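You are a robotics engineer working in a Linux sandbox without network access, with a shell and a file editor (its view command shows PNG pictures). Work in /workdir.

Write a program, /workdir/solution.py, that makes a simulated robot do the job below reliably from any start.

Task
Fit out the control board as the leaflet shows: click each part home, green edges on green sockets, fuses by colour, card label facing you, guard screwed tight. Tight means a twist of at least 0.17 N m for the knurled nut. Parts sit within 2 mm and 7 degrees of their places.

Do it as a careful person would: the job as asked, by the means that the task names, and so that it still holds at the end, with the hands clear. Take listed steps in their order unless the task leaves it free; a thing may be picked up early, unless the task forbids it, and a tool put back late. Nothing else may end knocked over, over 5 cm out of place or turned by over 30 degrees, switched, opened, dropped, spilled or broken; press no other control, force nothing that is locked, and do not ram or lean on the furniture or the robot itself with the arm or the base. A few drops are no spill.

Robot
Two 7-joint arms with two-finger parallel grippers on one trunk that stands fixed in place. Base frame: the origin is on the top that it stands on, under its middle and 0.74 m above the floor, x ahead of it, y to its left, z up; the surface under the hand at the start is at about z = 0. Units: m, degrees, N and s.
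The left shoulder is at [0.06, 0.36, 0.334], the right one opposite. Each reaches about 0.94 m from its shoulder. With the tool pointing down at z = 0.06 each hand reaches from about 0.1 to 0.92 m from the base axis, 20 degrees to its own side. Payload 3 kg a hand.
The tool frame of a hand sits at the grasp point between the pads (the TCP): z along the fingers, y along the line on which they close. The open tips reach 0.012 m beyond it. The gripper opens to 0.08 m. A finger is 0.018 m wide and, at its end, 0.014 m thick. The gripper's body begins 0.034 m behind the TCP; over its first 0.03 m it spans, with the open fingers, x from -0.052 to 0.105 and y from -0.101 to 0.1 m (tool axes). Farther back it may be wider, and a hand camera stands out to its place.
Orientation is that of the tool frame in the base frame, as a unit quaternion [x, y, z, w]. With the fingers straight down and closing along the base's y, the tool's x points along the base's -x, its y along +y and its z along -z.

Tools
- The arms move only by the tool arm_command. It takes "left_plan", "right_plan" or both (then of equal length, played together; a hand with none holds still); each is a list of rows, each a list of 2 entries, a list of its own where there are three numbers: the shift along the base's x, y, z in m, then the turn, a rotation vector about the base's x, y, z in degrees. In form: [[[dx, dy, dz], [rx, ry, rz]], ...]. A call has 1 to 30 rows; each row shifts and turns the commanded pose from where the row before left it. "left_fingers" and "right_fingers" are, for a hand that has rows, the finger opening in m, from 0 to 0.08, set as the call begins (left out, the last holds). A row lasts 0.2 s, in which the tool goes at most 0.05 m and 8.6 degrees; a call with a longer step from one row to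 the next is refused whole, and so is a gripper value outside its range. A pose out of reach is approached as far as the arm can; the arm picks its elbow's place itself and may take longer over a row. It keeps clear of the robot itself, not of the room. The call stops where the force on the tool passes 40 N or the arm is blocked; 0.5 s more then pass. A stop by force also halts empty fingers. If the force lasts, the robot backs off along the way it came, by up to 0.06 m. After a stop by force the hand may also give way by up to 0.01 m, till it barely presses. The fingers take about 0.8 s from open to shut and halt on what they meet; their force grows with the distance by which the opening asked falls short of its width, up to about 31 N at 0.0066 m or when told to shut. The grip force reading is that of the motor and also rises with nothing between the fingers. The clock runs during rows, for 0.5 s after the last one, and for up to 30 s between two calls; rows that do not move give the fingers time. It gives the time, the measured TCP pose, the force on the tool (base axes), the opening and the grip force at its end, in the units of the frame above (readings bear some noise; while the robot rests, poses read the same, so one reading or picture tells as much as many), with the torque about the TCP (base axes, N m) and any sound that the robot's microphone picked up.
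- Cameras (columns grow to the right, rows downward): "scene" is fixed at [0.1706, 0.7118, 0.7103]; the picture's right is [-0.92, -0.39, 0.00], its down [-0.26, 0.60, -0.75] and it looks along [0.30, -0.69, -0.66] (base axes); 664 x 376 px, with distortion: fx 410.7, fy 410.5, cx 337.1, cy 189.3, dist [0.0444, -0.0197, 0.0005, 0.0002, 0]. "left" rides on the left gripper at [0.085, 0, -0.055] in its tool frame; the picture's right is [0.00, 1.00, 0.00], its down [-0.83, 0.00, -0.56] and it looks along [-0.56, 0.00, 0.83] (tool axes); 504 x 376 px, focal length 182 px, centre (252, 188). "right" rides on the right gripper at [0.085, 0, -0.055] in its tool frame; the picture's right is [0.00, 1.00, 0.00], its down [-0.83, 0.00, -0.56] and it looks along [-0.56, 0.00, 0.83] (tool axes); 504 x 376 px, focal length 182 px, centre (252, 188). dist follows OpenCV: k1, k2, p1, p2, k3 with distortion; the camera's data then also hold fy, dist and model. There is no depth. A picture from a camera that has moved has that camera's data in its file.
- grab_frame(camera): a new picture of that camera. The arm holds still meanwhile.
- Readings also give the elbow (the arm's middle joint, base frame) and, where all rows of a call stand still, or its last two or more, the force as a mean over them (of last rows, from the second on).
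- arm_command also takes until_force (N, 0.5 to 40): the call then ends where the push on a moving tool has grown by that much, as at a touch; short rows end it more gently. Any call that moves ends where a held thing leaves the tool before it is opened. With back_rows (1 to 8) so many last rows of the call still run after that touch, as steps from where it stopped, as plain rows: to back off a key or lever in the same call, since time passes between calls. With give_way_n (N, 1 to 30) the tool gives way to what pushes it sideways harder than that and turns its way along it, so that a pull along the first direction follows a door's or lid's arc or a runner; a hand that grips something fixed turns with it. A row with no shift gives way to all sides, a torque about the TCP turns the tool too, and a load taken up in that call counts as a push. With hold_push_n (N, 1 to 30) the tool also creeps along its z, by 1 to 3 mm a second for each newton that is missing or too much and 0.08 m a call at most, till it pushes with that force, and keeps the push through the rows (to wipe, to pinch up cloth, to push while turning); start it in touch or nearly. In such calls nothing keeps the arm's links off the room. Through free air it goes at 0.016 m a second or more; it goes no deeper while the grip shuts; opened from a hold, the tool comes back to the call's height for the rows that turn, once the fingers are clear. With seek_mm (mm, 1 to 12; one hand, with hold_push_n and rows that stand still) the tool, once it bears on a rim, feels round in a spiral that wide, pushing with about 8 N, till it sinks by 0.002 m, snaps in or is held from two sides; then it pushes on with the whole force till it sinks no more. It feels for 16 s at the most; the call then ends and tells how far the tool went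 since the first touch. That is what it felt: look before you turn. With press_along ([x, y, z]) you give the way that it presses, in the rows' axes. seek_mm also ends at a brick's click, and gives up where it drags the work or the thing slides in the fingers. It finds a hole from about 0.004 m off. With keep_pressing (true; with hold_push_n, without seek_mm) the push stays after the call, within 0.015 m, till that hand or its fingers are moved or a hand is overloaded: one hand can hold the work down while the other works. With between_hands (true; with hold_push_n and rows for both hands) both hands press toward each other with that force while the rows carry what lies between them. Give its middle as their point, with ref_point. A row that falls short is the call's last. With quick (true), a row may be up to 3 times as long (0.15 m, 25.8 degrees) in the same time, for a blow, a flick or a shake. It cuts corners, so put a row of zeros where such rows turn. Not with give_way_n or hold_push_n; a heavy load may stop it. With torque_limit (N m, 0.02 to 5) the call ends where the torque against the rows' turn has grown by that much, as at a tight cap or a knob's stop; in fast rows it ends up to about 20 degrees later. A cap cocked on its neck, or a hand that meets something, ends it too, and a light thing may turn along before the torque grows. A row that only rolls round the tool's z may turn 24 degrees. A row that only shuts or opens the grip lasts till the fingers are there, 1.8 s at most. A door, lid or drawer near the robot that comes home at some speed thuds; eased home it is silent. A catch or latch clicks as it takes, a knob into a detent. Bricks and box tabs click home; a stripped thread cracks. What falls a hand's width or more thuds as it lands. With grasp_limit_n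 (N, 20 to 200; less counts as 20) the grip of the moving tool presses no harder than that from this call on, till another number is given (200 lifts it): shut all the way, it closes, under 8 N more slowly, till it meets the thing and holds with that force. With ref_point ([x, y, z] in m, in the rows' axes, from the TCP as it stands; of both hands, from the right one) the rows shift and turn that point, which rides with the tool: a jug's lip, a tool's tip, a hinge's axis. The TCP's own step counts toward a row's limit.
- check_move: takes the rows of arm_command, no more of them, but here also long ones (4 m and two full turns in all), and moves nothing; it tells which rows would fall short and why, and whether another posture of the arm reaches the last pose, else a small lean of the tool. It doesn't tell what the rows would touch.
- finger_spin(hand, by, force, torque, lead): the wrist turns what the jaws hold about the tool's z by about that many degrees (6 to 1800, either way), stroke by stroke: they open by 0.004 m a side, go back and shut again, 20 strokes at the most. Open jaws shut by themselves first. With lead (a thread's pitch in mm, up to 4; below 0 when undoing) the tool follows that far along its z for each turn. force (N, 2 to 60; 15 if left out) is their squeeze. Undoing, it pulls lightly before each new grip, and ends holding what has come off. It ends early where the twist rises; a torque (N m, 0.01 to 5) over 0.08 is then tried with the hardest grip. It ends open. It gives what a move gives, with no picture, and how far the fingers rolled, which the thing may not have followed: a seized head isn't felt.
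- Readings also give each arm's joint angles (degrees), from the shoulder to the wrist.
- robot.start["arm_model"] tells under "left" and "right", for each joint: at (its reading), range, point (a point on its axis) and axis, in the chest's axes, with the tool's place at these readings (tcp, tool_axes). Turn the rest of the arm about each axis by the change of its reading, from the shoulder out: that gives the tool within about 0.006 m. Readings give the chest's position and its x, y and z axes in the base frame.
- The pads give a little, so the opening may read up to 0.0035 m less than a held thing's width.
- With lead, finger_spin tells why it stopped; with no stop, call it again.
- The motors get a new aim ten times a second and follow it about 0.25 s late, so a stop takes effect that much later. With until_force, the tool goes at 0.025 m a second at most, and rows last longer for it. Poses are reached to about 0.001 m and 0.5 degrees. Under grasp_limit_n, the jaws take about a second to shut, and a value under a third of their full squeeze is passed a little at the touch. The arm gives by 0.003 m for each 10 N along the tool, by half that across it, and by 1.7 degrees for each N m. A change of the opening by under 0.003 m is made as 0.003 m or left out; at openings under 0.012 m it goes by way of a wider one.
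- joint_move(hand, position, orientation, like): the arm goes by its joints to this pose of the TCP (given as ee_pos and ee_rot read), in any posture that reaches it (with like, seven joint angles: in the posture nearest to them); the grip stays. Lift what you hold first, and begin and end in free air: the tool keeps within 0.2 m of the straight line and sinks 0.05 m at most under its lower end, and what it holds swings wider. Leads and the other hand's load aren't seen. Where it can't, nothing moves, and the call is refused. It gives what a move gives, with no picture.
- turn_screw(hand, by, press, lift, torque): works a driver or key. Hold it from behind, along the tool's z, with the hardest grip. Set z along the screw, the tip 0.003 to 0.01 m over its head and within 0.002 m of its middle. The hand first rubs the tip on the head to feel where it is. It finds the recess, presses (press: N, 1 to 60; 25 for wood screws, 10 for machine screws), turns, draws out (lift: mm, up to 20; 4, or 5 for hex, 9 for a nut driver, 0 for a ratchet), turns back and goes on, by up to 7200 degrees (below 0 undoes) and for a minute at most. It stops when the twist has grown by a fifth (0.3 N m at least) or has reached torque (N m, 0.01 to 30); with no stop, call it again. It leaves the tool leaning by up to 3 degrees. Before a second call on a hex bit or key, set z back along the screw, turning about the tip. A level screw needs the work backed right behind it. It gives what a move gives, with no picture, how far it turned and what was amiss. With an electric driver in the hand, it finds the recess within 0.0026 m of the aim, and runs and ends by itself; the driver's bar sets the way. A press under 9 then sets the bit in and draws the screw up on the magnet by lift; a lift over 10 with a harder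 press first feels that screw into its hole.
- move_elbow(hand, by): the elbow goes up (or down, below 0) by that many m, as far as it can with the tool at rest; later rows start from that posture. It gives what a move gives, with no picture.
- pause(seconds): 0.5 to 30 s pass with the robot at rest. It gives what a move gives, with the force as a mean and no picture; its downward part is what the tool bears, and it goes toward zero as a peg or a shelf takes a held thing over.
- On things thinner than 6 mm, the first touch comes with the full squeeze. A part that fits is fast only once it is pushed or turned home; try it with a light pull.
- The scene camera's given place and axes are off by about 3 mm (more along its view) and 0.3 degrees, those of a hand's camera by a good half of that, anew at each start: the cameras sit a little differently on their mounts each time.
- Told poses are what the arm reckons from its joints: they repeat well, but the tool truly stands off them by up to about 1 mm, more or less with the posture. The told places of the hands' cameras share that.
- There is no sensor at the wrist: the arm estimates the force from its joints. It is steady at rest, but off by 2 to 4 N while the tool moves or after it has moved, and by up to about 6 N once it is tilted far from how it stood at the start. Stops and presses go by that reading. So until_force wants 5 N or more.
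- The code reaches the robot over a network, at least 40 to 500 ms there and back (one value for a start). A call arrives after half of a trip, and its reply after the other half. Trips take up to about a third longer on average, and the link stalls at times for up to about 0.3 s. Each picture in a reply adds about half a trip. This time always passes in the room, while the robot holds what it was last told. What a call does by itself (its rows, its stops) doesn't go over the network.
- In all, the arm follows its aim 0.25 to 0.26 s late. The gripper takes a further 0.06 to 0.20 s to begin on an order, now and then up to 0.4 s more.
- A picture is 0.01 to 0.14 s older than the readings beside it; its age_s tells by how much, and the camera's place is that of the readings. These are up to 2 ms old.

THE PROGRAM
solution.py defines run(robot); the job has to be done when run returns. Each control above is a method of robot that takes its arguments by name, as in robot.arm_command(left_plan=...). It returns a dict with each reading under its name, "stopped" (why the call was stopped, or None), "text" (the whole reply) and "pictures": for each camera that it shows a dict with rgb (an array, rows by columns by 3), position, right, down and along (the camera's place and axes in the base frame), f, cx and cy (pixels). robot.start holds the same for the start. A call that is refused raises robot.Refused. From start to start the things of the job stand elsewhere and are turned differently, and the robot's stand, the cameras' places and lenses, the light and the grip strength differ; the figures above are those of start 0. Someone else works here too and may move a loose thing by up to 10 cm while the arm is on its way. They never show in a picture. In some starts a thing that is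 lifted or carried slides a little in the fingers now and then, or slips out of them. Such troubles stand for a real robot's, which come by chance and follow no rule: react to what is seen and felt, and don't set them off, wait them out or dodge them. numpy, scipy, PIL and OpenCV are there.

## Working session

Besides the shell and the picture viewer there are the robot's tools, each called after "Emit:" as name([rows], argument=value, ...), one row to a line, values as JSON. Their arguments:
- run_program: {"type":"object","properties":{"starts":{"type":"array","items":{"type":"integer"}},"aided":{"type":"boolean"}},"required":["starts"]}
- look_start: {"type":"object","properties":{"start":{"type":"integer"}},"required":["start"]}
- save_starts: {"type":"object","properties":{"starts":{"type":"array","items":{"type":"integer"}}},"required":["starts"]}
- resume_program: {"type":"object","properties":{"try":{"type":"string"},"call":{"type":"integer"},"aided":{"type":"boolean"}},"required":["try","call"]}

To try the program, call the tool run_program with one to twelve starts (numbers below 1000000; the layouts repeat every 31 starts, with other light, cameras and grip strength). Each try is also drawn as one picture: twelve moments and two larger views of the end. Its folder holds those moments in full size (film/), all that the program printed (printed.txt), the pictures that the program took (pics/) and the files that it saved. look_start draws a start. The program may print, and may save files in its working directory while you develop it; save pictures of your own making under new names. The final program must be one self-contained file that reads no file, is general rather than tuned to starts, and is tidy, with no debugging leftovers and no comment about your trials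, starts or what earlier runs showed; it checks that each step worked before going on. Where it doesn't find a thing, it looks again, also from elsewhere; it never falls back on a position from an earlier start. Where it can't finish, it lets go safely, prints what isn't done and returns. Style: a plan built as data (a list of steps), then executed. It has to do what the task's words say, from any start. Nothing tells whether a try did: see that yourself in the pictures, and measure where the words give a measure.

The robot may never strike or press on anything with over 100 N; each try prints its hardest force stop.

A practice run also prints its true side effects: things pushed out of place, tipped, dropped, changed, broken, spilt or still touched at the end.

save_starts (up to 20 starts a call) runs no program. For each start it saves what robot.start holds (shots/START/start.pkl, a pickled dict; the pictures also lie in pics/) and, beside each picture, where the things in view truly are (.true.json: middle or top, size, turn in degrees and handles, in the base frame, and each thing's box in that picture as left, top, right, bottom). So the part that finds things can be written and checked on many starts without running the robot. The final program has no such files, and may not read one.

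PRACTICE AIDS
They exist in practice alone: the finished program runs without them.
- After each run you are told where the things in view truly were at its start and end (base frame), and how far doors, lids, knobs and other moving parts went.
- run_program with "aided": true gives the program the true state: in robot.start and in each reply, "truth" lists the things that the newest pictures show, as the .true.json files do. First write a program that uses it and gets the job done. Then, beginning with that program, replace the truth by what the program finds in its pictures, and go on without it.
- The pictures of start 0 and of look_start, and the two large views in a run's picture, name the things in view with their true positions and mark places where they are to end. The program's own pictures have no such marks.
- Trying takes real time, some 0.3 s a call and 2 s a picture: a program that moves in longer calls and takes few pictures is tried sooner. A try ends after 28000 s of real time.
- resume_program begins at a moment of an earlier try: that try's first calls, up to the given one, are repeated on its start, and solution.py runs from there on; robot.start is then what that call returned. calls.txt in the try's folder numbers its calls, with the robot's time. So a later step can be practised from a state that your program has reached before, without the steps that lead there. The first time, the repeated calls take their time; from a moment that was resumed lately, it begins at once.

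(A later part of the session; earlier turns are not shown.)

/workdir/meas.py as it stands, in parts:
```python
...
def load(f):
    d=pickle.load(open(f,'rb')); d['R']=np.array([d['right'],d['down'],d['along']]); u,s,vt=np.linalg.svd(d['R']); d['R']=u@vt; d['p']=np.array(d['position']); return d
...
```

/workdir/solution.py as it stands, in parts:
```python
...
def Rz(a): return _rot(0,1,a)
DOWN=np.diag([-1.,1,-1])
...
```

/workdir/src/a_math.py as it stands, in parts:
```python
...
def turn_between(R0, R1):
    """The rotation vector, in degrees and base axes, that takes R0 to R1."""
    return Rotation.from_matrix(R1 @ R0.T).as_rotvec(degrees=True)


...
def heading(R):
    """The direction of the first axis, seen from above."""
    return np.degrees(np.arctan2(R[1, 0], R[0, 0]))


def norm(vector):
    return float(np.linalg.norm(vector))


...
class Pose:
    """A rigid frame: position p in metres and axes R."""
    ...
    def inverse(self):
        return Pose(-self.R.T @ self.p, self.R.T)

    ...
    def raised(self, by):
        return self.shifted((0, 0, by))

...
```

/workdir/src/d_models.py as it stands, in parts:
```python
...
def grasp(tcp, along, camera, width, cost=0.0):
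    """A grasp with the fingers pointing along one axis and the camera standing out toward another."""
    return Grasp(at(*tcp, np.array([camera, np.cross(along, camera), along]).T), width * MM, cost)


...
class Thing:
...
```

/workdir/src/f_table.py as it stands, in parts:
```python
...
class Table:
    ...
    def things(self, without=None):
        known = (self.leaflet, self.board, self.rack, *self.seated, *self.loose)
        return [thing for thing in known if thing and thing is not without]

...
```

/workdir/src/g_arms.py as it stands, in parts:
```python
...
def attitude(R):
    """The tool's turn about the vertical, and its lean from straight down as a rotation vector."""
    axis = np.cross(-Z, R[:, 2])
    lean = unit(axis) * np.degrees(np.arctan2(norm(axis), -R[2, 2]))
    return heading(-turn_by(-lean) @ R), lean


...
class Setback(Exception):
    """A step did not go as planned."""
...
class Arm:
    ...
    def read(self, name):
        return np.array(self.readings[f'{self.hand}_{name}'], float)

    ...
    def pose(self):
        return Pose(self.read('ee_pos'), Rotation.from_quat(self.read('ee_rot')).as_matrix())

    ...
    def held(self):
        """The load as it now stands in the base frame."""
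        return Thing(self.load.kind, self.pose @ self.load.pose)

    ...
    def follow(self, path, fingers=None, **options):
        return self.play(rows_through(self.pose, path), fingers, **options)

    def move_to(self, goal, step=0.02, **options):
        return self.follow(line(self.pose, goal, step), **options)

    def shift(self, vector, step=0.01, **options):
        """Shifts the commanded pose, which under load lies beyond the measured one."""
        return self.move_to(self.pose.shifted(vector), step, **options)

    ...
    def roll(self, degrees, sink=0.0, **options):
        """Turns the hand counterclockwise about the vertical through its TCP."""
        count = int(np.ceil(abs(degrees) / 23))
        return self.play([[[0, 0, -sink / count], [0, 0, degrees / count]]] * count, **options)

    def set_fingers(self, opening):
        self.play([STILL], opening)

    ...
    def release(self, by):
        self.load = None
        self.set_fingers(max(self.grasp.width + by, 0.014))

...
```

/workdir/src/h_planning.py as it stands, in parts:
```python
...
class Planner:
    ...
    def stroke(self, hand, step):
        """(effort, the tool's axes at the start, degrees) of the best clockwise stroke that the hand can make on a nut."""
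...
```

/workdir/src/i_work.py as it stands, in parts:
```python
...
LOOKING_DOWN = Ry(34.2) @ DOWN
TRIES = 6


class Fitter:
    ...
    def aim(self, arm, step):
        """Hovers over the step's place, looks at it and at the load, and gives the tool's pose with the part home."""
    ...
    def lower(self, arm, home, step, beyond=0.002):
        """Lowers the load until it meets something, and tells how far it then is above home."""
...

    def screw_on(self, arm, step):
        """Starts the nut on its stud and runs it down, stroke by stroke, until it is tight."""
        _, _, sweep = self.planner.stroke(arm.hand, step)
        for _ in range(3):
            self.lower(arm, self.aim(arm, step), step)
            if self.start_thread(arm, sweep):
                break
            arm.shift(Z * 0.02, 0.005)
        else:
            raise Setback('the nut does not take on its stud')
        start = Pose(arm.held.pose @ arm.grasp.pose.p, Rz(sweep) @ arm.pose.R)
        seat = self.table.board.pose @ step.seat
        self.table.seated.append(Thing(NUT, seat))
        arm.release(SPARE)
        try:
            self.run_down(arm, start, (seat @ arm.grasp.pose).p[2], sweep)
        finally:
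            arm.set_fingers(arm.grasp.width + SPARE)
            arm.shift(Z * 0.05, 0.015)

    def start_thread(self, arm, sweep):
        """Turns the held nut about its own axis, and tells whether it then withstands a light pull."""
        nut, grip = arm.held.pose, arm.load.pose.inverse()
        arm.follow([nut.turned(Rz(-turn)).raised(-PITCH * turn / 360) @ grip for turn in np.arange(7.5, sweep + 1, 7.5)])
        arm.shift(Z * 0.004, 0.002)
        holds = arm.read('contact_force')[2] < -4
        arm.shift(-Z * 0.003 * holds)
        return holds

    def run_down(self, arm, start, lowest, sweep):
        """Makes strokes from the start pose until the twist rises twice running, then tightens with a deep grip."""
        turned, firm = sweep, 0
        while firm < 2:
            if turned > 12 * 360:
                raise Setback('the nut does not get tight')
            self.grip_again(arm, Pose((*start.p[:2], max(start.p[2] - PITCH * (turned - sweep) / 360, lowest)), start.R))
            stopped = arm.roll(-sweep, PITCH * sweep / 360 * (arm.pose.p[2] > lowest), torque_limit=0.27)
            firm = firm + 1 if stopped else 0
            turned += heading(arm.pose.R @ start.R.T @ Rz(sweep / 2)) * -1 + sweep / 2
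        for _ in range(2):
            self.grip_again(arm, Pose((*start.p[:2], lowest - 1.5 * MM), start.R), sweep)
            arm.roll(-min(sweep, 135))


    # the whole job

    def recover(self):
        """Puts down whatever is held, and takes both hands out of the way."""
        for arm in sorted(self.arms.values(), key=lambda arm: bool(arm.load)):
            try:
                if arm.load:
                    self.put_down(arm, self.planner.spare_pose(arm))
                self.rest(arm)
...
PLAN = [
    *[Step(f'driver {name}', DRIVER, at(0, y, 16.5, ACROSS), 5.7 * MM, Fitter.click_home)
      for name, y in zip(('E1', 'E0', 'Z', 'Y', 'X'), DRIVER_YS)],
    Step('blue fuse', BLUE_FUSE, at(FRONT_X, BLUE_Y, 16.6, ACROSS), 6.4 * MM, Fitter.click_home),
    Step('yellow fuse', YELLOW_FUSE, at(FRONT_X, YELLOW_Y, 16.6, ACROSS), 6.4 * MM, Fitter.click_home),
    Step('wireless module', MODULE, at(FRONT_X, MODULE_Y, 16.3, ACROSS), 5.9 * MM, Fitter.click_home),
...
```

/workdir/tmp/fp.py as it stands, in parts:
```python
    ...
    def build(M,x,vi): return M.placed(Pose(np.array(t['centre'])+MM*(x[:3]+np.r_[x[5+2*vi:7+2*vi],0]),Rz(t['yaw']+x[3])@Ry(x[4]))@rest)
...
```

```bash
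cd /workdir; python - <<'E'
p='src/i_work.py'; s=open(p).read()
a=s.index("    def screw_on(self"); b=s.index("    # the whole job")
s=s[:a]+'''    def screw_on(self, arm, step):
        """Starts the nut on its stud and runs it down until it is tight."""
        _, _, sweep = self.planner.stroke(arm.hand, step)
        for _ in range(3):
            home = self.aim(arm, step)
            self.lower(arm, home, step)
            if self.start_thread(arm, sweep):
                break
            arm.shift(Z * 0.02, 0.005)
        else:
            raise Setback('the nut does not take on its stud')
        seat = home @ arm.load.pose
        self.table.seated.append(Thing(NUT, seat))
        arm.load = None
        try:
            self.run_down(arm, Pose(seat.p + Z * arm.grasp.pose.p[2], Rz(heading(-home.R)) @ DOWN), step.rim, sweep)
        finally:
            arm.release(SPARE)
            arm.shift(Z * 0.05, 0.015)

    def start_thread(self, arm, sweep):
        """Turns the held nut about its own axis, and tells whether it then withstands a light pull."""
        nut, grip = arm.held.pose, arm.load.pose.inverse()
        arm.follow([nut.turned(Rz(-turn)).raised(-PITCH * turn / 360) @ grip for turn in np.arange(7.5, sweep + 1, 7.5)])
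        arm.shift(Z * 0.004, 0.002)
        holds = arm.read('contact_force')[2] < -4
        if holds:
            arm.shift(Z * -0.003)
        return holds

    def run_down(self, arm, low, height, sweep):
        """Makes strokes until the twist rises twice running, and then lets a deep grip slip on the tight nut."""
        turned, firm = sweep, 0
        while firm < 2:
            if turned > 12 * 360:
                raise Setback('the nut does not get tight')
            above = max(height - PITCH * turned / 360, 0)
            self.grip_again(arm, low.raised(above))
            stopped = arm.roll(-sweep, min(PITCH * sweep / 360, above), torque_limit=0.27)
            turned, firm = turned + arm.rolled_from(low), firm + 1 if stopped else 0
        for _ in range(2):
            self.grip_again(arm, low.raised(-1.5 * MM))
            arm.roll(-min(sweep, 135))

    def grip_again(self, arm, tool):
        arm.release(SPARE)
        arm.roll(arm.rolled_from(tool))
        arm.move_to(tool)
        arm.set_fingers(0)

'''+s[b:]
s=s.replace("TRIES = 6\n","TRIES = 6\nPITCH = 1 * MM                  # of the studs' thread\n")
open(p,'w').write(s)
p='src/g_arms.py'; s=open(p).read()
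s=s.replace("count = int(np.ceil(abs(degrees) / 23))","count = int(abs(degrees) // 23) + 1")
s=s.replace('''    def set_fingers(self''','''    def rolled_from(self, tool):
        """How far the hand has turned clockwise from that pose."""
        return (heading(tool.R) - heading(self.pose.R) + 30) % 360 - 30

    def set_fingers(self''')
open(p,'w').write(s)
E
cat > hook.py <<'E'


# ================= development hooks
import pickle, time, traceback, sys, builtins
np.set_printoptions(precision=4, suppress=True, linewidth=200)
_LOG = open('log.txt', 'w', buffering=1)
_S = dict(n=0, pic=0, clock=0, depth=0, truth=None, fit=None)
def log(*a): builtins.print(f"{_S['n']:4d} {_S['clock']:6.1f} " + ' ' * _S['depth'], *a, file=_LOG)
def print(*a):
    log('PRINT', *a); builtins.print(_S['n'], *a)
def _mm(p): return '[' + ' '.join(f'{v * 1e3:.1f}' for v in p) + ']'
def _att(R):
    y, l = attitude(R); return f'y{y:.0f} l{l[0]:.0f},{l[1]:.0f}'
def _d(o):
    if isinstance(o, Arm): return o.hand
    if isinstance(o, Step): return o.name
    if isinstance(o, Pose): return _mm(o.p) + _att(o.R)
    if isinstance(o, Thing): return f'{o.kind.name}{_mm(o.middle)}h{heading(o.pose.R):.0f} up{o.pose.R[2].round(2)} s{o.share:.2f}'
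    if isinstance(o, Way): return f'Way({o.cost:.0f} {o.hand} {_d(o.thing)} w{o.grasp.width * 1e3:.1f} meet {_d(o.meeting)} aside {_d(o.aside)})'
    if isinstance(o, (float, np.floating)): return f'{o:.4f}'
    if isinstance(o, (bool, np.bool_, int, str)) or o is None: return str(o)
    return '.'
class Spy:
    def __init__(s, r): s.r = r; s.start = r.start; s.Refused = r.Refused; s.last = dict(r.start)
    def __getattr__(s, name):
        def call(**k):
            _S['n'] += 1
            try: r = getattr(s.r, name)(**k)
            except s.Refused as e: log('REFUSED', name, str(e)[:200]); raise
            _S['clock'] = r.get('clock', _S['clock'])
            if name == 'grab_frame':
                c = k['camera']; _S['truth'] = r.get('truth')
                pickle.dump(dict(r['pictures'][c], truth=r.get('truth'), reads={a: b for a, b in s.last.items() if a != 'pictures'}), open(f"p{_S['n']:04d}.pkl", 'wb'))
                log('. pic', c)
            elif name == 'check_move':
                bad = [f'{a}: {b}' for a, b in r.items() if 'short' in a]
                if bad: log('. check', str(bad)[:300])
            else:
                s.last.update(r); h = k.get('hand') or ('left' if 'left_plan' in k else 'right')
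                o = {a: b for a, b in k.items() if 'plan' not in a and a not in ('like', 'position', 'orientation', 'hand')}
                extra = [l for l in r['text'].split('\n') if not l.startswith(('left', 'right', 'chest', 'clock', 'stopped'))]
                log('.', h[0], name[:5], len(k.get(h + '_plan', ())), ' '.join(f"{a.split('_')[-1]}={b if not isinstance(b, float) else round(b, 4)}" for a, b in o.items()), '->',
                    _d(Pose(r[h + '_ee_pos'], Rotation.from_quat(r[h + '_ee_rot']).as_matrix())), 'F', r[h + '_contact_force'], 'T', r[h + '_wrist_torque'][2], 'op', r[h + '_opening'], r[h + '_grip_force'],
                    'q', ' '.join(f'{q:.0f}' for q in r[h + '_joint angles']), (r['stopped'] or '').split(';')[0][:150], str(extra)[:300] if extra else '')
            return r
        return call
def _wrap(cls, name):
    f = getattr(cls, name)
    def g(self, *a, **k):
        log(name, *[_d(x) for x in a]); _S['depth'] += 1; t = time.process_time()
        try:
            r = f(self, *a, **k)
        finally: _S['depth'] -= 1
        if r is not None: log(name, '=', _d(r), f'cpu {time.process_time() - t:.1f}')
        if name in ('look_again', 'look_at_offer'): _err(r)
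        if name == 'inspect_load': log('  load', _mm(a[0].load.pose.p - a[0].grasp.pose.inverse().p), turn_between(a[0].grasp.pose.inverse().R, a[0].load.pose.R).round(1), f's{a[0].load.share:.2f}'); _err(a[0].held)
        if name == 'survey':
            for t in self.table.things(): log('  found', _d(t))
        return r
    setattr(cls, name, g)
def _err(thing):
    if _S['truth']:
        t = min(_S['truth'], key=lambda t: norm(t['centre'] - thing.middle)); log('  TRUTH', t['name'], t['centre'], t.get('yaw'), t.get('tilt'), 'err', _mm(thing.middle - t['centre']))
for _n in [n for n, f in vars(Fitter).items() if callable(f) and n not in ('__init__', 'clear_for', 'rest', 'grip_again')]: _wrap(Fitter, _n)
_wrap(Planner, 'best_way')
for _s in PLAN: _s.action = getattr(Fitter, _s.action.__name__)
_run = run
def run(robot):
    try: _run(Spy(robot))
    except Exception:
        log(traceback.format_exc()); builtins.print(traceback.format_exc()[-400:])
    log('END cpu', time.process_time())
E
cat > build.sh <<'E'
#!/bin/sh
# build.sh [extra files]: src + extras -> solution.py
cd /workdir; cat src/[a-z]_*.py "$@" > solution.py; python -m py_compile solution.py && wc -l solution.py
E
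chmod +x build.sh; ./build.sh hook.py; cat tmp/o0 tmp/o1 | cut -c1-200 | grep -v '^\(4\|6\|8\|10\|3\|5\|7\|9\|11\|13\):'
```

```text
1831 solution.py
12: drL>75 drR>91 drR>201 drR~278 drL>65 drR~335 drL>64 fuL~308 fuL>117 fuL>236 moR71 caL62 guL29 nuR109 nuR278 t22
14: drR>100 drR>108 drR>156 drL~354 drL>67 [driver X NONE] fuL>185 fuL~309 fuL>118 moL204 caL77 guR121 nuR95 nuR~325 nuR128 t18
16: drR>154 drL>165 drL>195 drR~350 drL>65 drR~402 drL>65 fuL>132 fuL~363 fuL>127 moR77 caL177 guL29 nuL~427 nuL87 [left nut NONE] t17
18: drR>56 drR>73 drR~235 drL>61 drR~326 drL>58 drR~405 drL>62 fuL~318 fuL>121 fuL>125 moR186 caL147 guL22 nuL100 nuL~423 nuL96 t29
20: drR>67 drL>72 drR>111 drR>135 drR~300 drL>57 fuL>134 fuL~510 fuL>127 moR91 caL49 guL20 nuL113 nuL121 t10
22: drL>68 drR>122 drL>124 drR~235 drL>63 drR~359 drL>62 fuL>182 fuR~323 fuL>118 moR205 caL85 guR18 nuR89 nuR365 t22
24: drR>67 drR>87 drR~234 drR>63 drR~328 drL>60 drR~366 drR>76 fuL135 fuL>106 moR94 caL47 guL22 nuL88 nuL157 t19
26: drL>65 drR>73 drR>78 drL>81 drR>91 fuL>146 fuL~568 fuL>122 moR71 caL56 guL69 nuL92 nuR97 t6
28: drL>69 drR>94 drR>107 drR>141 drR>285 fuL>299 fuR>325 moR~386 moR57 caL74 guL38 nuL95 nuL237 t5
30: drR>81 drR>122 drL>480 drL~285 drL>60 [driver X NONE] [blue fuse NONE] fuR>297 moR366 caL64 guL29 nuL93 nuL152 t6
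15: drR>69 drR>126 drL>124 drR>180 drL~345 drL>69 fuL>140 fuL>154 moR236 caL48 guL19 nuL93 [left nut NONE] t5
17: drR>69 drR>80 drL>88 drR>97 drL>149 fuL>155 fuL~344 fuL>123 moR~287 moR72 caL196 guL30 nuL91 nuR134 t9
19: drR>116 drR>234 drL~460 drL>63 drL~475 drL>64 drL~626 drL>72 fuR~329 fuL>119 fuR~375 fuL>118 moL342 caL82 guR50 nuR96 nuR209 t32
21: drL>60 drR>82 drR>97 drL>126 drR~234 drL>60 fuL>166 fuR~346 fuL>118 moL320 caL67 guR14 nuL86 nuL140 t12
23: drL>90 drR>97 drR>125 drR~321 drL>66 [driver X NONE] fuL>185 fuL>190 moR72 caL64 guR22 nuR98 nuR125 t7
25: drR>66 drR>71 drR>80 drR~232 drL>61 drR~322 drL>57 fuL~403 fuL>119 fuR>298 moR~289 moR77 caL146 guL23 nuL132 nuR202 t21
27: drR>66 drR>75 drL>127 drR~299 drL>63 drR~352 drL>58 fuL>220 fuL~536 fuL>123 moR~242 moR75 caL52 guL25 nuL131 nuL182 t21
29: drR>68 drR>69 drL>70 drR>114 drR>131 fuL>134 fuL>203 moR87 caL51 guL19 nuL100 nuL113 t2
```

Emit:
run_program(starts=[29,26,2], aided=true)

```text
start 29: the program ran to its end; ended at 617 s after 297 calls; force stops 0; side effects: none; picture: runs/021_start29/film.png
truly, at the start (base frame, m): driver guard middle [0.385, -0.244, 0.005], turned -124.0 degrees; stepper driver middle [0.19, 0.096, 0.008], turned -137.0 degrees; stepper driver middle [0.199, -0.124, 0.008], turned -49.0 degrees; stepper driver middle [0.224, 0.225, 0.008], turned 72.0 degrees; stepper driver middle [0.118, 0.183, 0.008], turned 9.0 degrees; stepper driver middle [0.385, 0.269, 0.008], turned 28.0 degrees; fuse middle [0.15, -0.209, 0.002], turned -59.0 degrees; fuse middle [0.144, -0.147, 0.002], turned 138.0 degrees; wireless module middle [0.319, 0.196, 0.007], turned 4.0 degrees; memory card middle [0.263, -0.263, 0.021], turned -94.0 degrees; knurled nut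 middle [0.218, -0.053, 0.007], turned -7.0 degrees; knurled nut middle [0.284, -0.389, 0.007], turned 130.0 degrees; leaflet middle [0.637, 0.026, 0.133], turned -83.0 degrees
truly, at the end (base frame, m): driver guard middle [0.385, -0.244, 0.005], turned -124.0 degrees; stepper driver middle [0.343, 0.018, 0.029], turned -90.0 degrees; stepper driver middle [0.343, -0.01, 0.029], turned -90.0 degrees; stepper driver middle [0.343, -0.066, 0.029], turned -90.0 degrees; stepper driver middle [0.118, 0.183, 0.008], turned 9.0 degrees; stepper driver middle [0.343, -0.038, 0.029], turned -90.0 degrees; fuse middle [0.15, -0.209, 0.002], turned -59.0 degrees; fuse middle [0.144, -0.147, 0.002], turned 138.0 degrees; wireless module middle [0.319, 0.196, 0.007], turned 4.0 degrees; memory card middle [0.263, -0.263, 0.021], turned -94.0 degrees; knurled nut middle [0.218, -0.053, 0.007], turned -7.0 degrees; knurled nut middle [0.284, -0.389, 0.007], turned 130.0 degrees; clamp knob middle [0.32, 0.568, 0.099], turned -90.0 degrees; gear guard middle [0.32, 0.589, 0.088], turned -90.0 degrees; new gear middle [0.32, 0.568, 0.072], turned -82.0 degrees; scrap tray middle [0.33, 0.78, 0.014], turned -90.0 degrees
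111 driver Z: the stepper driver is no longer where it was
235 driver X: no stepper driver is found within reach
289 driver X: no stepper driver is found within reach
291 driver X: the left hand does not get to [0.44 0.42 0.29]
293 driver X: no stepper driver is found within reach
295 driver X: the left hand does not get to [0.44 0.42 0.29]
297 driver X: no stepper driver is found within reach
297 Not done: driver X, blue fuse, yellow fuse, wireless module, memory card, guard, right nut, left nut

start 26: the program ran to its end; ended at 1501 s after 800 calls; force stops 1, the hardest at 59 N; side effects: none; picture: runs/021_start26/film.png
truly, at the start (base frame, m): driver guard middle [0.427, -0.151, 0.005], turned -78.0 degrees; stepper driver middle [0.371, 0.203, 0.008], turned 105.0 degrees; stepper driver middle [0.434, 0.12, 0.008], turned -57.0 degrees; stepper driver middle [0.314, 0.25, 0.008], turned 105.0 degrees; stepper driver middle [0.43, -0.015, 0.008], turned -15.0 degrees; stepper driver middle [0.462, 0.248, 0.008], turned -145.0 degrees; fuse middle [0.246, -0.16, 0.002], turned 19.0 degrees; fuse middle [0.283, -0.089, 0.002], turned 60.0 degrees; wireless module middle [0.268, 0.283, 0.007], turned -171.0 degrees; knurled nut middle [0.411, -0.29, 0.007], turned 150.0 degrees; knurled nut middle [0.196, 0.119, 0.007], turned 115.0 degrees; leaflet middle [0.621, 0.011, 0.133], turned -92.0 degrees
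truly, at the end (base frame, m): driver guard middle [0.343, 0.04, 0.051], turned -90.0 degrees; stepper driver middle [0.343, 0.04, 0.029], turned -90.0 degrees; stepper driver middle [0.343, -0.016, 0.029], turned -90.0 degrees; stepper driver middle [0.343, 0.096, 0.029], turned -90.0 degrees; stepper driver middle [0.343, 0.068, 0.029], turned -91.0 degrees; stepper driver middle [0.343, 0.012, 0.029], turned -89.0 degrees; fuse middle [0.285, 0.112, 0.026], turned 90.0 degrees; fuse middle [0.285, 0.078, 0.026], turned 90.0 degrees; wireless module middle [0.285, 0.032, 0.023], turned -90.0 degrees; memory card middle [0.285, -0.022, 0.031], turned -90.0 degrees; knurled nut middle [0.343, -0.045, 0.063], turned 142.0 degrees; knurled nut middle [0.343, 0.125, 0.063], turned -18.0 degrees; clamp knob middle [0.32, 0.618, 0.099], turned -90.0 degrees; gear guard middle [0.32, 0.639, 0.088], turned -90.0 degrees; new gear middle [0.32, 0.618, 0.072], turned -82.0 degrees; scrap tray middle [0.33, 0.83, 0.014], turned -90.0 degrees
203 driver Z: the stepper driver does not click home
269 driver Z: the stepper driver does not click home
412 yellow fuse: the right hand did not get hold of the yellow fuse
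476 yellow fuse: the left hand did not get hold of the yellow fuse

start 2: the program ran to its end; ended at 2267 s after 1182 calls; force stops 9, the hardest at 74 N; side effects: none; picture: runs/021_start2/film.png
truly, at the start (base frame, m): driver guard middle [0.509, -0.313, 0.005], turned -173.0 degrees; stepper driver middle [0.248, 0.232, 0.008], turned -112.0 degrees; stepper driver middle [0.13, -0.122, 0.008], turned -101.0 degrees; stepper driver middle [0.238, 0.29, 0.008], turned 33.0 degrees; stepper driver middle [0.458, 0.268, 0.008], turned 16.0 degrees; stepper driver middle [0.149, 0.214, 0.008], turned -139.0 degrees; fuse middle [0.368, -0.259, 0.002], turned -117.0 degrees; fuse middle [0.323, -0.207, 0.002], turned 125.0 degrees; wireless module middle [0.427, 0.214, 0.007], turned 22.0 degrees; memory card middle [0.276, -0.321, 0.021], turned -89.0 degrees; knurled nut middle [0.05, -0.167, 0.007], turned -49.0 degrees; knurled nut middle [0.226, -0.175, 0.007], turned 178.0 degrees; leaflet middle [0.639, 0.06, 0.133], turned -99.0 degrees; slot rack middle [0.276, -0.271, 0.009], turned -89.0 degrees
truly, at the end (base frame, m): driver guard middle [0.343, -0.009, 0.051], turned -90.0 degrees; stepper driver middle [0.343, -0.01, 0.029], turned -90.0 degrees; stepper driver middle [0.343, 0.018, 0.029], turned -90.0 degrees; stepper driver middle [0.343, -0.038, 0.029], turned -90.0 degrees; stepper driver middle [0.343, -0.066, 0.029], turned -89.0 degrees; stepper driver middle [0.343, 0.046, 0.029], turned -90.0 degrees; fuse middle [0.285, 0.062, 0.026], turned 90.0 degrees; fuse middle [0.285, 0.029, 0.026], turned 90.0 degrees; wireless module middle [0.285, -0.018, 0.024], turned -90.0 degrees; memory card middle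 [0.285, -0.072, 0.03], turned -90.0 degrees; knurled nut middle [0.05, -0.167, 0.007], turned -49.0 degrees; knurled nut middle [0.448, 0.069, 0.007], turned 27.0 degrees; clamp knob middle [0.32, 0.568, 0.099], turned -90.0 degrees; gear guard middle [0.32, 0.589, 0.088], turned -90.0 degrees; new gear middle [0.32, 0.568, 0.072], turned -82.0 degrees; scrap tray middle [0.33, 0.78, 0.014], turned -90.0 degrees
111 driver E1: the stepper driver does not click home
156 driver E0: the left hand does not get to [ 0.13 -0.13  0.07]
165 driver E0: the stepper driver is no longer where it was
289 driver E0: the stepper driver does not click home
328 driver Z: the right hand does not get to [0.3  0.3  0.08]
452 driver Y: the stepper driver does not click home
521 driver Y: the stepper driver does not click home
591 driver Y: the stepper driver does not click home
651 driver X: the right hand does not get to [0.15 0.21 0.08]
657 driver X: the right hand does not get to [0.15 0.21 0.08]
664 driver X: the right hand does not get to [0.15 0.21 0.08]
834 memory card: the left hand does not get to [ 0.28 -0.32  0.1 ]
914 right nut: the nut does not take on its stud
966 right nut: the nut does not take on its stud
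1018 right nut: the nut does not take on its stud
1071 right nut: the nut does not take on its stud
1122 right nut: the nut does not take on its stud
1174 right nut: the nut does not take on its stud
1182 Not done: right nut, left nut
```

```bash
cd /workdir; sed -n 1,135p runs/021_start26/log.txt | cut -c1-215
```

```text
   1    1.0  . l arm_c 2  -> [504.4 218.7 339.8]y0 l0,-0 F [2.2, 0.3, -1.8] T -0.05 op 0.0799 0.0 q 12 -14 5 133 1 61 16  
   2    2.3  . r arm_c 3  -> [522.0 -336.0 339.3]y0 l0,-0 F [0.3, -0.7, -1.4] T 0.11 op 0.0799 0.0 q 1 -15 2 134 0 61 3  
   2    2.3  carry_out driver E1 .
   2    2.3   survey .
   2    2.3    travel left [439.4 420.0 286.7]y0 l0,34 0.0800
   4    5.4     . l arm_c 8 fingers=0.08 -> [439.2 420.3 286.7]y0 l-0,34 F [1.0, 0.4, 0.3] T 0.03 op 0.0799 0.1 q 2 -4 -8 128 -4 90 -5  
   5    5.4    . pic left
   5    5.4    travel left [439.4 150.0 286.7]y0 l0,34 0.0800
   7   10.0     . l arm_c 11 fingers=0.08 -> [440.0 149.2 286.5]y0 l-0,34 F [0.2, 1.2, 0.1] T 0.01 op 0.0799 0.0 q 15 3 8 120 12 89 20  
   8   10.0    . pic left
   8   10.0    travel left [299.4 150.0 176.7]y0 l0,34 0.0800
  10   13.9     . l arm_c 7 fingers=0.08 -> [299.7 150.1 177.4]y-0 l0,34 F [-0.7, 2.4, 3.0] T 0.16 op 0.0799 0.0 q 20 -7 12 150 20 67 19  
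  11   13.9    . pic left
  11   13.9    travel left [309.4 420.0 176.7]y0 l0,34 0.0800
  13   17.7     . l arm_c 9 fingers=0.08 -> [308.8 420.4 176.9]y0 l0,34 F [2.2, -1.8, 0.7] T -0.11 op 0.0799 0.0 q -2 -14 -8 158 -8 70 -5  
  14   17.7    . pic left
  14   17.7    travel left [240.0 710.0 330.0]y60 l0,-0
  16   22.4     . l arm_c 15  -> [239.2 710.1 329.6]y60 l0,-0 F [1.7, -0.5, -2.5] T 0.03 op 0.0799 0.1 q -30 -32 -31 146 -18 63 12  
  16   22.4    travel right [439.4 -420.0 286.7]y0 l0,34 0.0800
  18   25.3     . r arm_c 7 fingers=0.08 -> [439.1 -420.5 286.8]y0 l0,34 F [-0.8, 0.3, -1.6] T 0.14 op 0.0799 0.0 q -3 -4 -4 128 -4 90 -6  
  19   25.3    . pic right
  19   25.3    travel right [439.4 -150.0 286.7]y0 l0,34 0.0800
  21   29.3     . r arm_c 12 fingers=0.08 -> [439.7 -148.8 286.4]y0 l-0,34 F [-0.7, 0.2, -0.2] T 0.04 op 0.0799 0.0 q 11 3 12 120 12 89 20  
  22   29.3    . pic right
  22   29.3    travel right [299.4 -150.0 176.7]y0 l0,34 0.0800
  24   32.6     . r arm_c 7 fingers=0.08 -> [299.3 -150.8 177.0]y0 l0,34 F [1.5, 1.3, 0.0] T 0.27 op 0.0799 0.0 q 16 -7 16 150 21 68 18  
  25   32.6    . pic right
  25   32.6    travel right [309.4 -420.0 176.7]y0 l0,34 0.0800
  27   36.2     . r arm_c 9 fingers=0.08 -> [309.4 -420.1 176.8]y-0 l-0,34 F [0.7, 1.2, -0.5] T 0.23 op 0.0799 0.0 q -6 -14 -4 158 -7 70 -5  
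  28   36.2    . pic right
  28   36.2    travel right [240.0 -710.0 330.0]y-60 l0,-0
  30   41.0     . r arm_c 15  -> [240.0 -710.6 329.9]y-60 l-0,-0 F [0.6, 1.4, -1.3] T 0.13 op 0.0799 0.2 q -34 -30 -27 146 -15 62 10  
  30   41.0     found leaflet[623.0 9.0 132.0]h-3 up[0. 0. 1.] s1.00
  30   41.0     found board[315.5 40.8 30.8]h0 up[0. 0. 1.] s0.50
  30   41.0     found rack[137.4 -66.5 8.4]h90 up[0. 0. 1.] s0.25
  30   41.0     found guard[428.4 -150.6 3.8]h102 up[0. 0. 1.] s0.79
  30   41.0     found memory card[138.3 -116.1 21.0]h-89 up[0. 0. 1.] s0.73
  30   41.0     found stepper driver[430.3 -14.1 6.8]h-15 up[ 0.97  0.   -0.26] s0.71
  30   41.0     found stepper driver[463.0 248.6 7.7]h-145 up[ 0.97  0.   -0.26] s0.69
  30   41.0     found stepper driver[433.6 120.6 7.7]h-57 up[ 0.97  0.   -0.26] s0.69
  30   41.0     found stepper driver[313.4 251.8 8.4]h105 up[ 0.97  0.   -0.26] s0.68
  30   41.0     found stepper driver[371.2 204.3 7.9]h105 up[ 0.97  0.   -0.26] s0.64
  30   41.0     found blue fuse[246.8 -159.3 2.2]h19 up[0.   1.   0.05] s0.84
  30   41.0     found yellow fuse[284.0 -88.6 2.2]h61 up[0.   1.   0.05] s0.82
  30   41.0     found wireless module[267.6 284.6 7.7]h-171 up[0. 0. 1.] s0.75
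  30   41.0     found knurled nut[411.9 -288.9 6.3]h3 up[0. 0. 1.] s0.79
  30   41.0     found knurled nut[195.5 120.0 6.8]h-0 up[0. 0. 1.] s0.76
  30   41.0   fetch driver E1
  30   41.0    best_way driver E1
  30   41.0    best_way = Way(65 left stepper driver[433.6 120.6 7.7]h-57 up[ 0.97  0.   -0.26] s0.69 w20.4 meet [440.0 258.7 111.3]y90 l-135,0 aside None) cpu 1.8
  30   41.0    take left stepper driver[433.6 120.6 7.7]h-57 up[ 0.97  0.   -0.26] s0.69 .
  30   41.0     travel left [438.5 112.9 74.8]y-57 l13,8 0.0324 .
  32   77.9      . l arm_c 27 fingers=0.0324 -> [438.8 113.2 76.2]y-58 l13,8 F [0.5, 1.0, -0.2] T 0.2 op 0.0318 0.1 q 26 18 8 136 -13 41 -13  
  32   77.9     look_again left stepper driver[433.6 120.6 7.7]h-57 up[ 0.97  0.   -0.26] s0.69
  33   77.9      . pic left
  33   77.9     look_again = stepper driver[434.0 120.2 7.9]h-57 up[ 0.97  0.   -0.26] s0.83 cpu 0.3
  33   77.9       TRUTH stepper driver [0.434, 0.12, 0.008] -57.0 105 err [-0.0 0.2 -0.1]
  34   79.7     . l arm_c 3  -> [434.0 120.5 41.1]y-57 l12,8 F [2.7, 0.2, -0.5] T 0.18 op 0.0318 0.0 q 26 23 7 137 -15 35 -11  
  34   79.7     reach_in left [430.5 125.6 17.0]y-57 l13,8 stepper driver[434.0 120.2 7.9]h-57 up[ 0.97  0.   -0.26] s0.83
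  35   82.4      . l arm_c 10 force=6 -> [429.9 125.1 17.2]y-57 l13,8 F [1.8, 0.9, 0.1] T 0.12 op 0.0318 0.0 q 27 26 6 137 -17 32 -9  
  36   83.7     . l arm_c 1 fingers=0.0 -> [429.9 124.9 17.1]y-57 l13,8 F [1.8, 1.0, 0.3] T 0.13 op 0.02 36.9 q 27 26 6 137 -17 32 -9  
  37   86.0     . l arm_c 8  -> [438.2 111.5 92.4]y-57 l13,8 F [-0.6, 1.3, -2.5] T 0.07 op 0.02 36.4 q 26 16 9 136 -12 42 -12  
  37   86.0    take = True cpu 0.9
  37   86.0    pass_on left Way(65 left stepper driver[433.6 120.6 7.7]h-57 up[ 0.97  0.   -0.26] s0.69 w20.4 meet [440.0 258.7 111.3]y90 l-135,0 aside None)
  37   86.0     travel left [440.0 261.4 118.8]y-90 l-45,0
  39   89.9      . l arm_c 11  -> [440.3 261.5 119.1]y-90 l-45,-0 F [1.4, -0.4, 1.5] T -0.01 op 0.02 36.3 q 18 5 -16 152 71 50 -150  
  39   89.9     inspect_load left
  40   89.9      . pic left
  40   89.9       load [0.2 -0.1 -0.1] [-0.   0.4  0. ] s0.50
  40   89.9       TRUTH stepper driver [0.44, 0.25, 0.12] 90.0 45 err [0.3 0.5 -0.1]
  40   89.9     travel right [440.5 208.2 161.8]y-90 l45,0 0.0245 .
  42   98.3      . r arm_c 30 fingers=0.0245 -> [524.2 105.9 321.1]y-87 l41,0 F [0.3, 1.5, -0.8] T 0.19 op 0.0241 0.1 q 22 11 20 115 49 36 92  
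  43  100.8      . r arm_c 9 fingers=0.0245 -> [440.8 209.2 161.9]y-89 l45,0 F [-0.9, 1.5, -1.9] T -0.06 op 0.0241 0.1 q 26 34 34 112 72 10 70  
  43  100.8     look_at_offer right left
  44  100.8      . pic right
  44  100.8     look_at_offer = stepper driver[441.2 249.9 120.7]h89 up[ 0.71 -0.    0.7 ] s0.61 cpu 0.2
  44  100.8       TRUTH stepper driver [0.441, 0.25, 0.12] 90.0 45 err [0.2 -0.1 0.7]
  45  102.6     . r arm_c 3  -> [440.3 226.3 143.2]y-90 l45,0 F [-0.3, 0.6, -0.6] T 0.12 op 0.0241 0.0 q 28 38 34 108 71 8 71  
  46  104.8     . r arm_c 8 force=6 -> [442.0 240.3 131.3]y-89 l45,1 F [-0.9, 0.7, -0.7] T 0.06 op 0.0241 0.1 q 31 41 32 105 68 8 73  
  47  106.3     . r arm_c 1 fingers=0.0 -> [440.9 240.4 131.4]y-89 l45,1 F [-3.0, 0.3, -0.6] T 0.09 op 0.0122 36.6 q 31 41 32 105 68 8 73  
  48  107.4     . l arm_c 1 fingers=0.0324 -> [440.0 261.9 118.8]y-90 l-45,-0 F [0.8, -1.2, 1.2] T -0.01 op 0.0318 0.2 q 17 5 -16 152 71 50 -150  
  49  108.9     . l arm_c 4  -> [439.7 304.6 161.5]y-90 l-45,-0 F [0.5, -1.1, -0.5] T -0.01 op 0.0318 0.0 q 13 -2 -20 153 59 54 -144  
  49  108.9     travel left [240.0 710.0 330.0]y60 l0,-0
  49  108.9      unwind left [240.0 710.0 330.0]y60 l0,-0
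  50  111.2       . l arm_c 7  -> [440.0 304.6 360.4]y-90 l-45,-0 F [-0.3, -1.7, -1.1] T 0.03 op 0.0318 0.0 q 8 -28 -18 147 39 71 -113  
  51  115.9       . l joint 0  -> [360.5 299.6 400.1]y60 l0,-0 F [1.2, -0.3, -0.8] T 0.02 op 0.0318 0.0 q -25 -54 27 148 22 82 49  
  51  115.9      unwind = True cpu 0.0
  53  120.5      . l arm_c 14  -> [239.5 710.2 330.9]y60 l-0,-0 F [0.9, -1.3, -0.1] T -0.01 op 0.0318 0.1 q -52 -27 -10 146 -5 61 1  
  53  120.5    pass_on = right cpu 2.9
  53  120.5   fetch = right cpu 5.6
  53  120.5   click_home right driver E1
  53  120.5    aim right driver E1
  53  120.5     travel right [344.5 -15.9 68.5]y90 l0,-0
  55  127.4      . r arm_c 27  -> [344.3 -16.2 69.2]y90 l-0,0 F [-0.1, 0.0, -1.1] T 0.1 op 0.0122 37.1 q 31 16 17 146 -14 19 -30  
  56  127.4     . pic right
  56  127.4     inspect_load right . .
  56  127.4       load [0.3 0.3 -0.5] [0. 0. 0.] s0.71
  56  127.4       TRUTH stepper driver [0.344, -0.016, 0.054] -90.0 2 err [-0.1 -0.6 1.1]
  56  127.4    aim = [342.9 -14.8 42.7]y90 l0,0 cpu 1.5
  56  127.4    lower right [342.9 -14.8 42.7]y90 l0,0 driver E1
  57  129.8     . r arm_c 3  -> [342.6 -14.7 52.5]y90 l0,-0 F [-0.9, 0.0, 0.1] T 0.11 op 0.0122 36.9 q 33 19 14 146 -17 16 -27  
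  58  131.0     . r arm_c 5 force=6 -> [342.7 -14.6 50.0]y90 l0,-0 F [-1.1, -0.2, -0.1] T 0.19 op 0.0122 37.1 q 34 20 14 146 -18 16 -27 stopped in row 3 (right hand): the force on the tool changed by as much as was 
  58  131.0    lower = 0.0073 cpu 0.0
  59  134.6    . r arm_c 3 n=12 mm=3.5 along=[0, 0, -1] -> [343.2 -13.8 43.7]y90 l0,-0 F [-0.4, -0.2, -0.1] T 0.13 op 0.0122 36.9 q 34 21 13 146 -18 15 -26 stopped in row 3 (right hand): it sank and bears again, or 
  59  134.6    press right [342.9 -14.8 42.7]y90 l0,0
  60  135.6     . r arm_c 2  -> [343.4 -13.6 43.7]y90 l0,-0 F [-2.1, -1.0, 5.5] T 0.16 op 0.0122 37.3 q 34 21 13 146 -18 15 -26  
  61  136.7     . r arm_c 2  -> [343.6 -13.3 43.7]y90 l0,-0 F [-1.7, -1.8, 8.8] T 0.21 op 0.0122 37.1 q 34 21 13 145 -19 14 -26  
  62  137.8     . r arm_c 2  -> [343.7 -12.9 43.3]y90 l0,-0 F [-4.9, -2.2, 16.3] T 0.21 op 0.0122 36.8 q 34 21 13 146 -19 14 -26  
  63  138.9     . r arm_c 2  -> [343.8 -12.8 43.3]y90 l1,-0 F [-5.3, -4.5, 21.6] T 0.24 op 0.0122 36.9 q 34 21 13 146 -19 14 -26  
  64  140.0     . r arm_c 2  -> [343.8 -12.8 43.3]y90 l1,-0 F [-7.3, -5.8, 26.4] T 0.21 op 0.0122 37.6 q 34 21 13 146 -19 14 -26  
  65  141.1     . r arm_c 2  -> [343.8 -12.8 43.0]y90 l1,-0 F [-7.7, -7.1, 31.5] T 0.12 op 0.0122 37.0 q 34 21 13 146 -19 14 -26  
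  66  142.1     . r arm_c 2  -> [343.8 -12.7 42.2]y90 l1,-0 F [-8.2, -7.6, 34.6] T 0.06 op 0.0122 36.8 q 34 21 13 145 -19 14 -26  
  67  143.2     . r arm_c 2  -> [343.8 -12.7 42.2]y90 l1,-0 F [-1.4, 0.2, 7.0] T 0.06 op 0.0122 36.9 q 34 21 13 145 -19 14 -26  
  67  143.2    press = False cpu 0.0
  68  144.9    . r arm_c 5  -> [343.4 -13.4 58.8]y90 l0,-0 F [-0.7, -0.4, -2.0] T 0.03 op 0.0122 37.2 q 32 18 15 146 -17 17 -27  
  68  144.9    aim right driver E1
  68  144.9     travel right [344.9 -15.6 68.0]y90 l0,0
  70  147.2      . r arm_c 3  -> [344.0 -16.0 68.3]y90 l0,-0 F [-1.0, 0.3, -1.1] T 0.01 op 0.0122 36.7 q 31 16 16 147 -15 18 -29  
  71  147.2     . pic right
  71  147.2     inspect_load right . .
  71  147.2       load [0.0 0.2 -1.2] [0.  1.7 0. ] s0.73
  71  147.2       TRUTH stepper driver [0.344, -0.016, 0.054] -90.0 0 err [-0.2 0.4 1.0]
  71  147.2    aim = [342.8 -15.8 41.3]y90 l2,0 cpu 1.7
  71  147.2    lower right [342.8 -15.8 41.3]y90 l2,0 driver E1
  72  149.6     . r arm_c 3  -> [343.2 -15.8 50.1]y90 l1,0 F [-0.2, -0.3, -0.5] T 0.1 op 0.0122 36.9 q 32 20 15 146 -16 14 -28  
  73  150.5     . r arm_c 1  -> [343.1 -15.7 51.2]y90 l2,0 F [-0.3, -0.9, -0.4] T 0.09 op 0.0122 36.8 q 31 19 16 147 -16 14 -29  
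  74  152.1     . r arm_c 5 force=6 -> [343.7 -16.0 46.5]y90 l2,0 F [-0.8, 0.0, -0.9] T 0.1 op 0.0122 37.0 q 32 20 15 146 -17 14 -28 stopped in row 4 (right hand): the force on the tool changed by as much as was ask
  74  152.1    lower = 0.0052 cpu 0.0
  75  158.4    . r arm_c 3 n=12 mm=3.5 along=[0, 0, -1] -> [343.1 -17.2 43.4]y90 l3,-0 F [-1.5, 0.5, -0.7] T -0.04 op 0.0122 36.9 q 32 21 14 147 -18 11 -28 stopped in row 3 (right hand): it sank and bears again, or 
  75  158.4    press right [342.8 -15.8 41.3]y90 l2,0
  76  159.5     . r arm_c 2  -> [343.3 -16.9 43.2]y90 l3,-0 F [-1.7, -0.5, 4.7] T 0.03 op 0.0122 37.1 q 32 21 14 147 -18 11 -28  
  77  160.6     . r arm_c 2  -> [343.3 -16.8 43.1]y90 l3,-0 F [-3.3, 0.4, 9.0] T 0.03 op 0.0122 36.7 q 32 21 14 147 -18 10 -28  
  78  161.7     . r arm_c 2  -> [343.1 -16.9 42.1]y90 l3,-0 F [-4.5, -1.1, 13.3] T 0.1 op 0.0122 36.8 q 32 21 14 147 -18 10 -28  ['heard: snap']
  79  162.6     . r arm_c 1  -> [343.1 -16.9 42.1]y90 l3,-0 F [-1.3, -0.6, 4.4] T 0.1 op 0.0122 37.1 q 32 21 14 147 -18 11 -27  
  79  162.6    press = True cpu 0.0
```

```bash
cd /workdir; cat > cond.py <<'E'
import sys,re
L=open(sys.argv[1]).read().split('\n'); a,b=(int(sys.argv[2]),int(sys.argv[3])) if len(sys.argv)>3 else (0,1e9)
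out=''
for i,l in enumerate(L):
    m=re.match(r'\s*(\d+)\s+([\d.]+)\s+(.*)',l)
    if not m or not a<=int(m[1])<=b: continue
    t=m[3]; pos=re.search(r'-> (\[.*?\]y\S+ l\S+)',t)
    if t.startswith('aim ') and '=' not in t: out+=f'\n{m[1]} {t[4:]}'; st='aim'
    elif t.startswith('load') and st=='aim': out+=' '+re.sub(r'\s+',' ',t)
    elif t.startswith('aim ='): out+=' AIM'+t[5:].split(' cpu')[0]; st=''
    elif t.startswith('lower ='): out+=' low'+t[7:14]
    elif 'n=12' in t or 'n=8' in t: out+=' SEEK'+pos[1]+(' snap' if 'heard' in t else '')
    elif t.startswith('press ='):
        p=L[i-2]; out+=' press'+t[7:9]+re.search(r'-> (\[.*?\])',p)[1]+re.search(r'F (\[.*?\])',p)[1]
    elif t.startswith('PRINT'): out+='\n   '+t
    elif t.startswith('carry_out') or t.startswith('pass_on'): st=''
    elif 'heard' in t and 'snap' not in t: out+=' HEARD'+m[1]+t[t.index('heard'):][:40]
print(out)
E
python cond.py runs/021_start26/log.txt; grep -m3 -A0 "n=12" runs/021_start26/log.txt | cut -c130-500; grep -h "n=12" runs/021_start26/calls.txt | head -2
```

```text
53 right driver E1 load [0.3 0.3 -0.5] [0. 0. 0.] s0.71 AIM [342.9 -14.8 42.7]y90 l0,0 low 0.0073 SEEK[343.2 -13.8 43.7]y90 l0,-0 press F[343.8 -12.7 42.2][-8.2, -7.6, 34.6]
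68 right driver E1 load [0.0 0.2 -1.2] [0. 1.7 0. ] s0.73 AIM [342.8 -15.8 41.3]y90 l2,0 low 0.0052 SEEK[343.1 -17.2 43.4]y90 l3,-0 press T[343.1 -16.9 42.1][-4.5, -1.1, 13.3]
102 left driver E0 load [2.0 -0.1 -1.1] [0. 1.9 0. ] s0.54 AIM [344.1 10.6 42.0]y-90 l-2,0 low 0.0070 SEEK[344.1 9.0 43.2]y-90 l-2,0 press F[344.6 8.2 39.8][-4.1, 9.1, 33.7]
119 left driver E0 load [2.3 -0.1 -2.3] [0. 2. 0.] s0.53 AIM [344.0 10.2 40.9]y-90 l-2,0 low 0.0068 SEEK[342.5 11.4 43.7]y-89 l-2,-0 press T[342.8 11.9 42.5][-4.4, 8.5, 23.1]
158 left driver Z load [1.0 -0.1 -0.1] [ 1.5 0. 180. ] s0.68 AIM [342.3 40.1 43.5]y90 l1,0 low 0.0017 press F[342.9 39.3 41.5][-2.7, 8.6, 34.6]
173 left driver Z load [0.7 0.0 -1.9] [ 3.1 0. 180. ] s0.68 AIM [342.4 39.6 41.8]y90 l2,0 low 0.0017 press F[342.9 39.1 40.9][-3.2, 9.4, 36.8]
188 left driver Z load [1.1 -0.0 -2.9] [ 4.1 0. 180. ] s0.68 AIM [342.3 40.0 40.8]y90 l3,0 low 0.0020 press F[342.8 39.3 40.7][-5.4, 7.3, 38.1]
   PRINT driver Z: the stepper driver does not click home
222 right driver Z load [2.1 0.2 -1.9] [-0. -1.5 -0. ] s0.78 AIM [343.0 43.8 41.0]y90 l-1,-0 low 0.0083 SEEK[342.3 44.7 43.3]y90 l-1,-0 press F[342.4 45.3 39.9][-2.0, -7.9, 32.4]
239 right driver Z load [2.1 0.2 -2.0] [ 0. 0.4 -0. ] s0.74 AIM [343.1 43.1 41.0]y90 l0,0 low 0.0017 press F[343.7 44.6 42.0][-2.2, -7.4, 34.2]
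254 right driver Z load [2.7 0.2 -2.2] [ 0. 2.7 -0. ] s0.76 AIM [343.0 42.5 40.7]y90 l3,0 low 0.0016 press F[342.0 43.8 41.7][-4.2, -6.6, 33.1]
   PRINT driver Z: the stepper driver does not click home
286 right driver Z load [-0.3 0.3 -0.5] [ 0. -2.4 0. ] s0.76 AIM [342.9 42.1 42.5]y90 l-2,-0 low 0.0019 press T[343.1 41.3 42.9][-1.8, -3.7, 8.0]
322 right driver Y load [0.9 0.2 -1.1] [ 0. -2.6 0. ] s0.69 AIM [342.6 71.4 41.7]y90 l-3,0 low 0.0026 press T[343.0 70.2 43.0][-2.5, -8.5, 13.8]
355 left driver X load [0.4 -0.1 -0.6] [ 0. -0.3 0. ] s0.45 AIM [344.3 96.2 42.8]y-90 l0,0 low 0.0074 SEEK[342.7 96.3 43.8]y-90 l-0,-0 snap
387 right blue fuse load [-0.3 -0.1 1.9] [0. 0.5 0. ] s0.51 AIM [284.0 112.8 42.9]y90 l1,-0 low 0.0042 press T[285.0 113.1 41.9][0.5, 0.3, -0.1]
   PRINT yellow fuse: the right hand did not get hold of the yellow fuse
   PRINT yellow fuse: the left hand did not get hold of the yellow fuse
569 right yellow fuse load [0.7 -0.1 0.3] [0. 0.9 0. ] s0.68 AIM [284.1 79.4 41.3]y90 l1,0 low 0.0042 press T[284.7 79.8 40.9][2.7, -0.6, 11.9]
589 right wireless module load [0.1 0.1 1.2] [ 0. -0.9 0. ] s0.56 AIM [284.5 33.3 35.1]y90 l-1,0 low 0.0073 SEEK[285.1 32.7 39.7]y90 l-1,-0 press T[285.2 32.7 36.3][-2.9, -5.3, 19.9]
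614 left memory card load [0.8 -0.0 -0.3] [-0. 0.1 0. ] s0.67 AIM [285.5 -23.2 46.8]y-90 l-0,-0 low 0.0092 press T[285.3 -23.4 45.7][-0.2, 3.5, 4.4]
636 left guard load [-0.3 0.2 -0.2] [-0. 0.3 0. ] s0.38 AIM [344.1 40.6 61.4]y-90 l-0,0 low 0.0082 SEEK[342.4 40.9 60.9]y-90 l-0,-0
653 left right nut load [0.0 0.0 0.0] [0. 0. 0.] s1.00 AIM [342.9 -44.0 71.1]y0 l0,-0 low 0.0055
730 right left nut load [-2.8 0.0 1.1] [-0. 0.5 0. ] s0.73 AIM [345.0 127.4 71.0]y-105 l-1,0 low 0.0065
 q 34 21 13 146 -18 15 -26 stopped in row 3 (right hand): it sank and bears again, or is held from two sides ['the right tool went since the first touch: [0.0002, 0.001, -0.0063]']

 q 32 21 14 147 -18 11 -28 stopped in row 3 (right hand): it sank and bears again, or is held from two sides ['the right tool went since the first touch: [-0.0003, -0.001, 0.0002]']

2 20 -0 146 7 12 -45 stopped in row 3 (left hand): it sank and bears again, or is held from two sides ['the left tool went since the first touch: [-0.0005, -0.001, -0.0062]']
```

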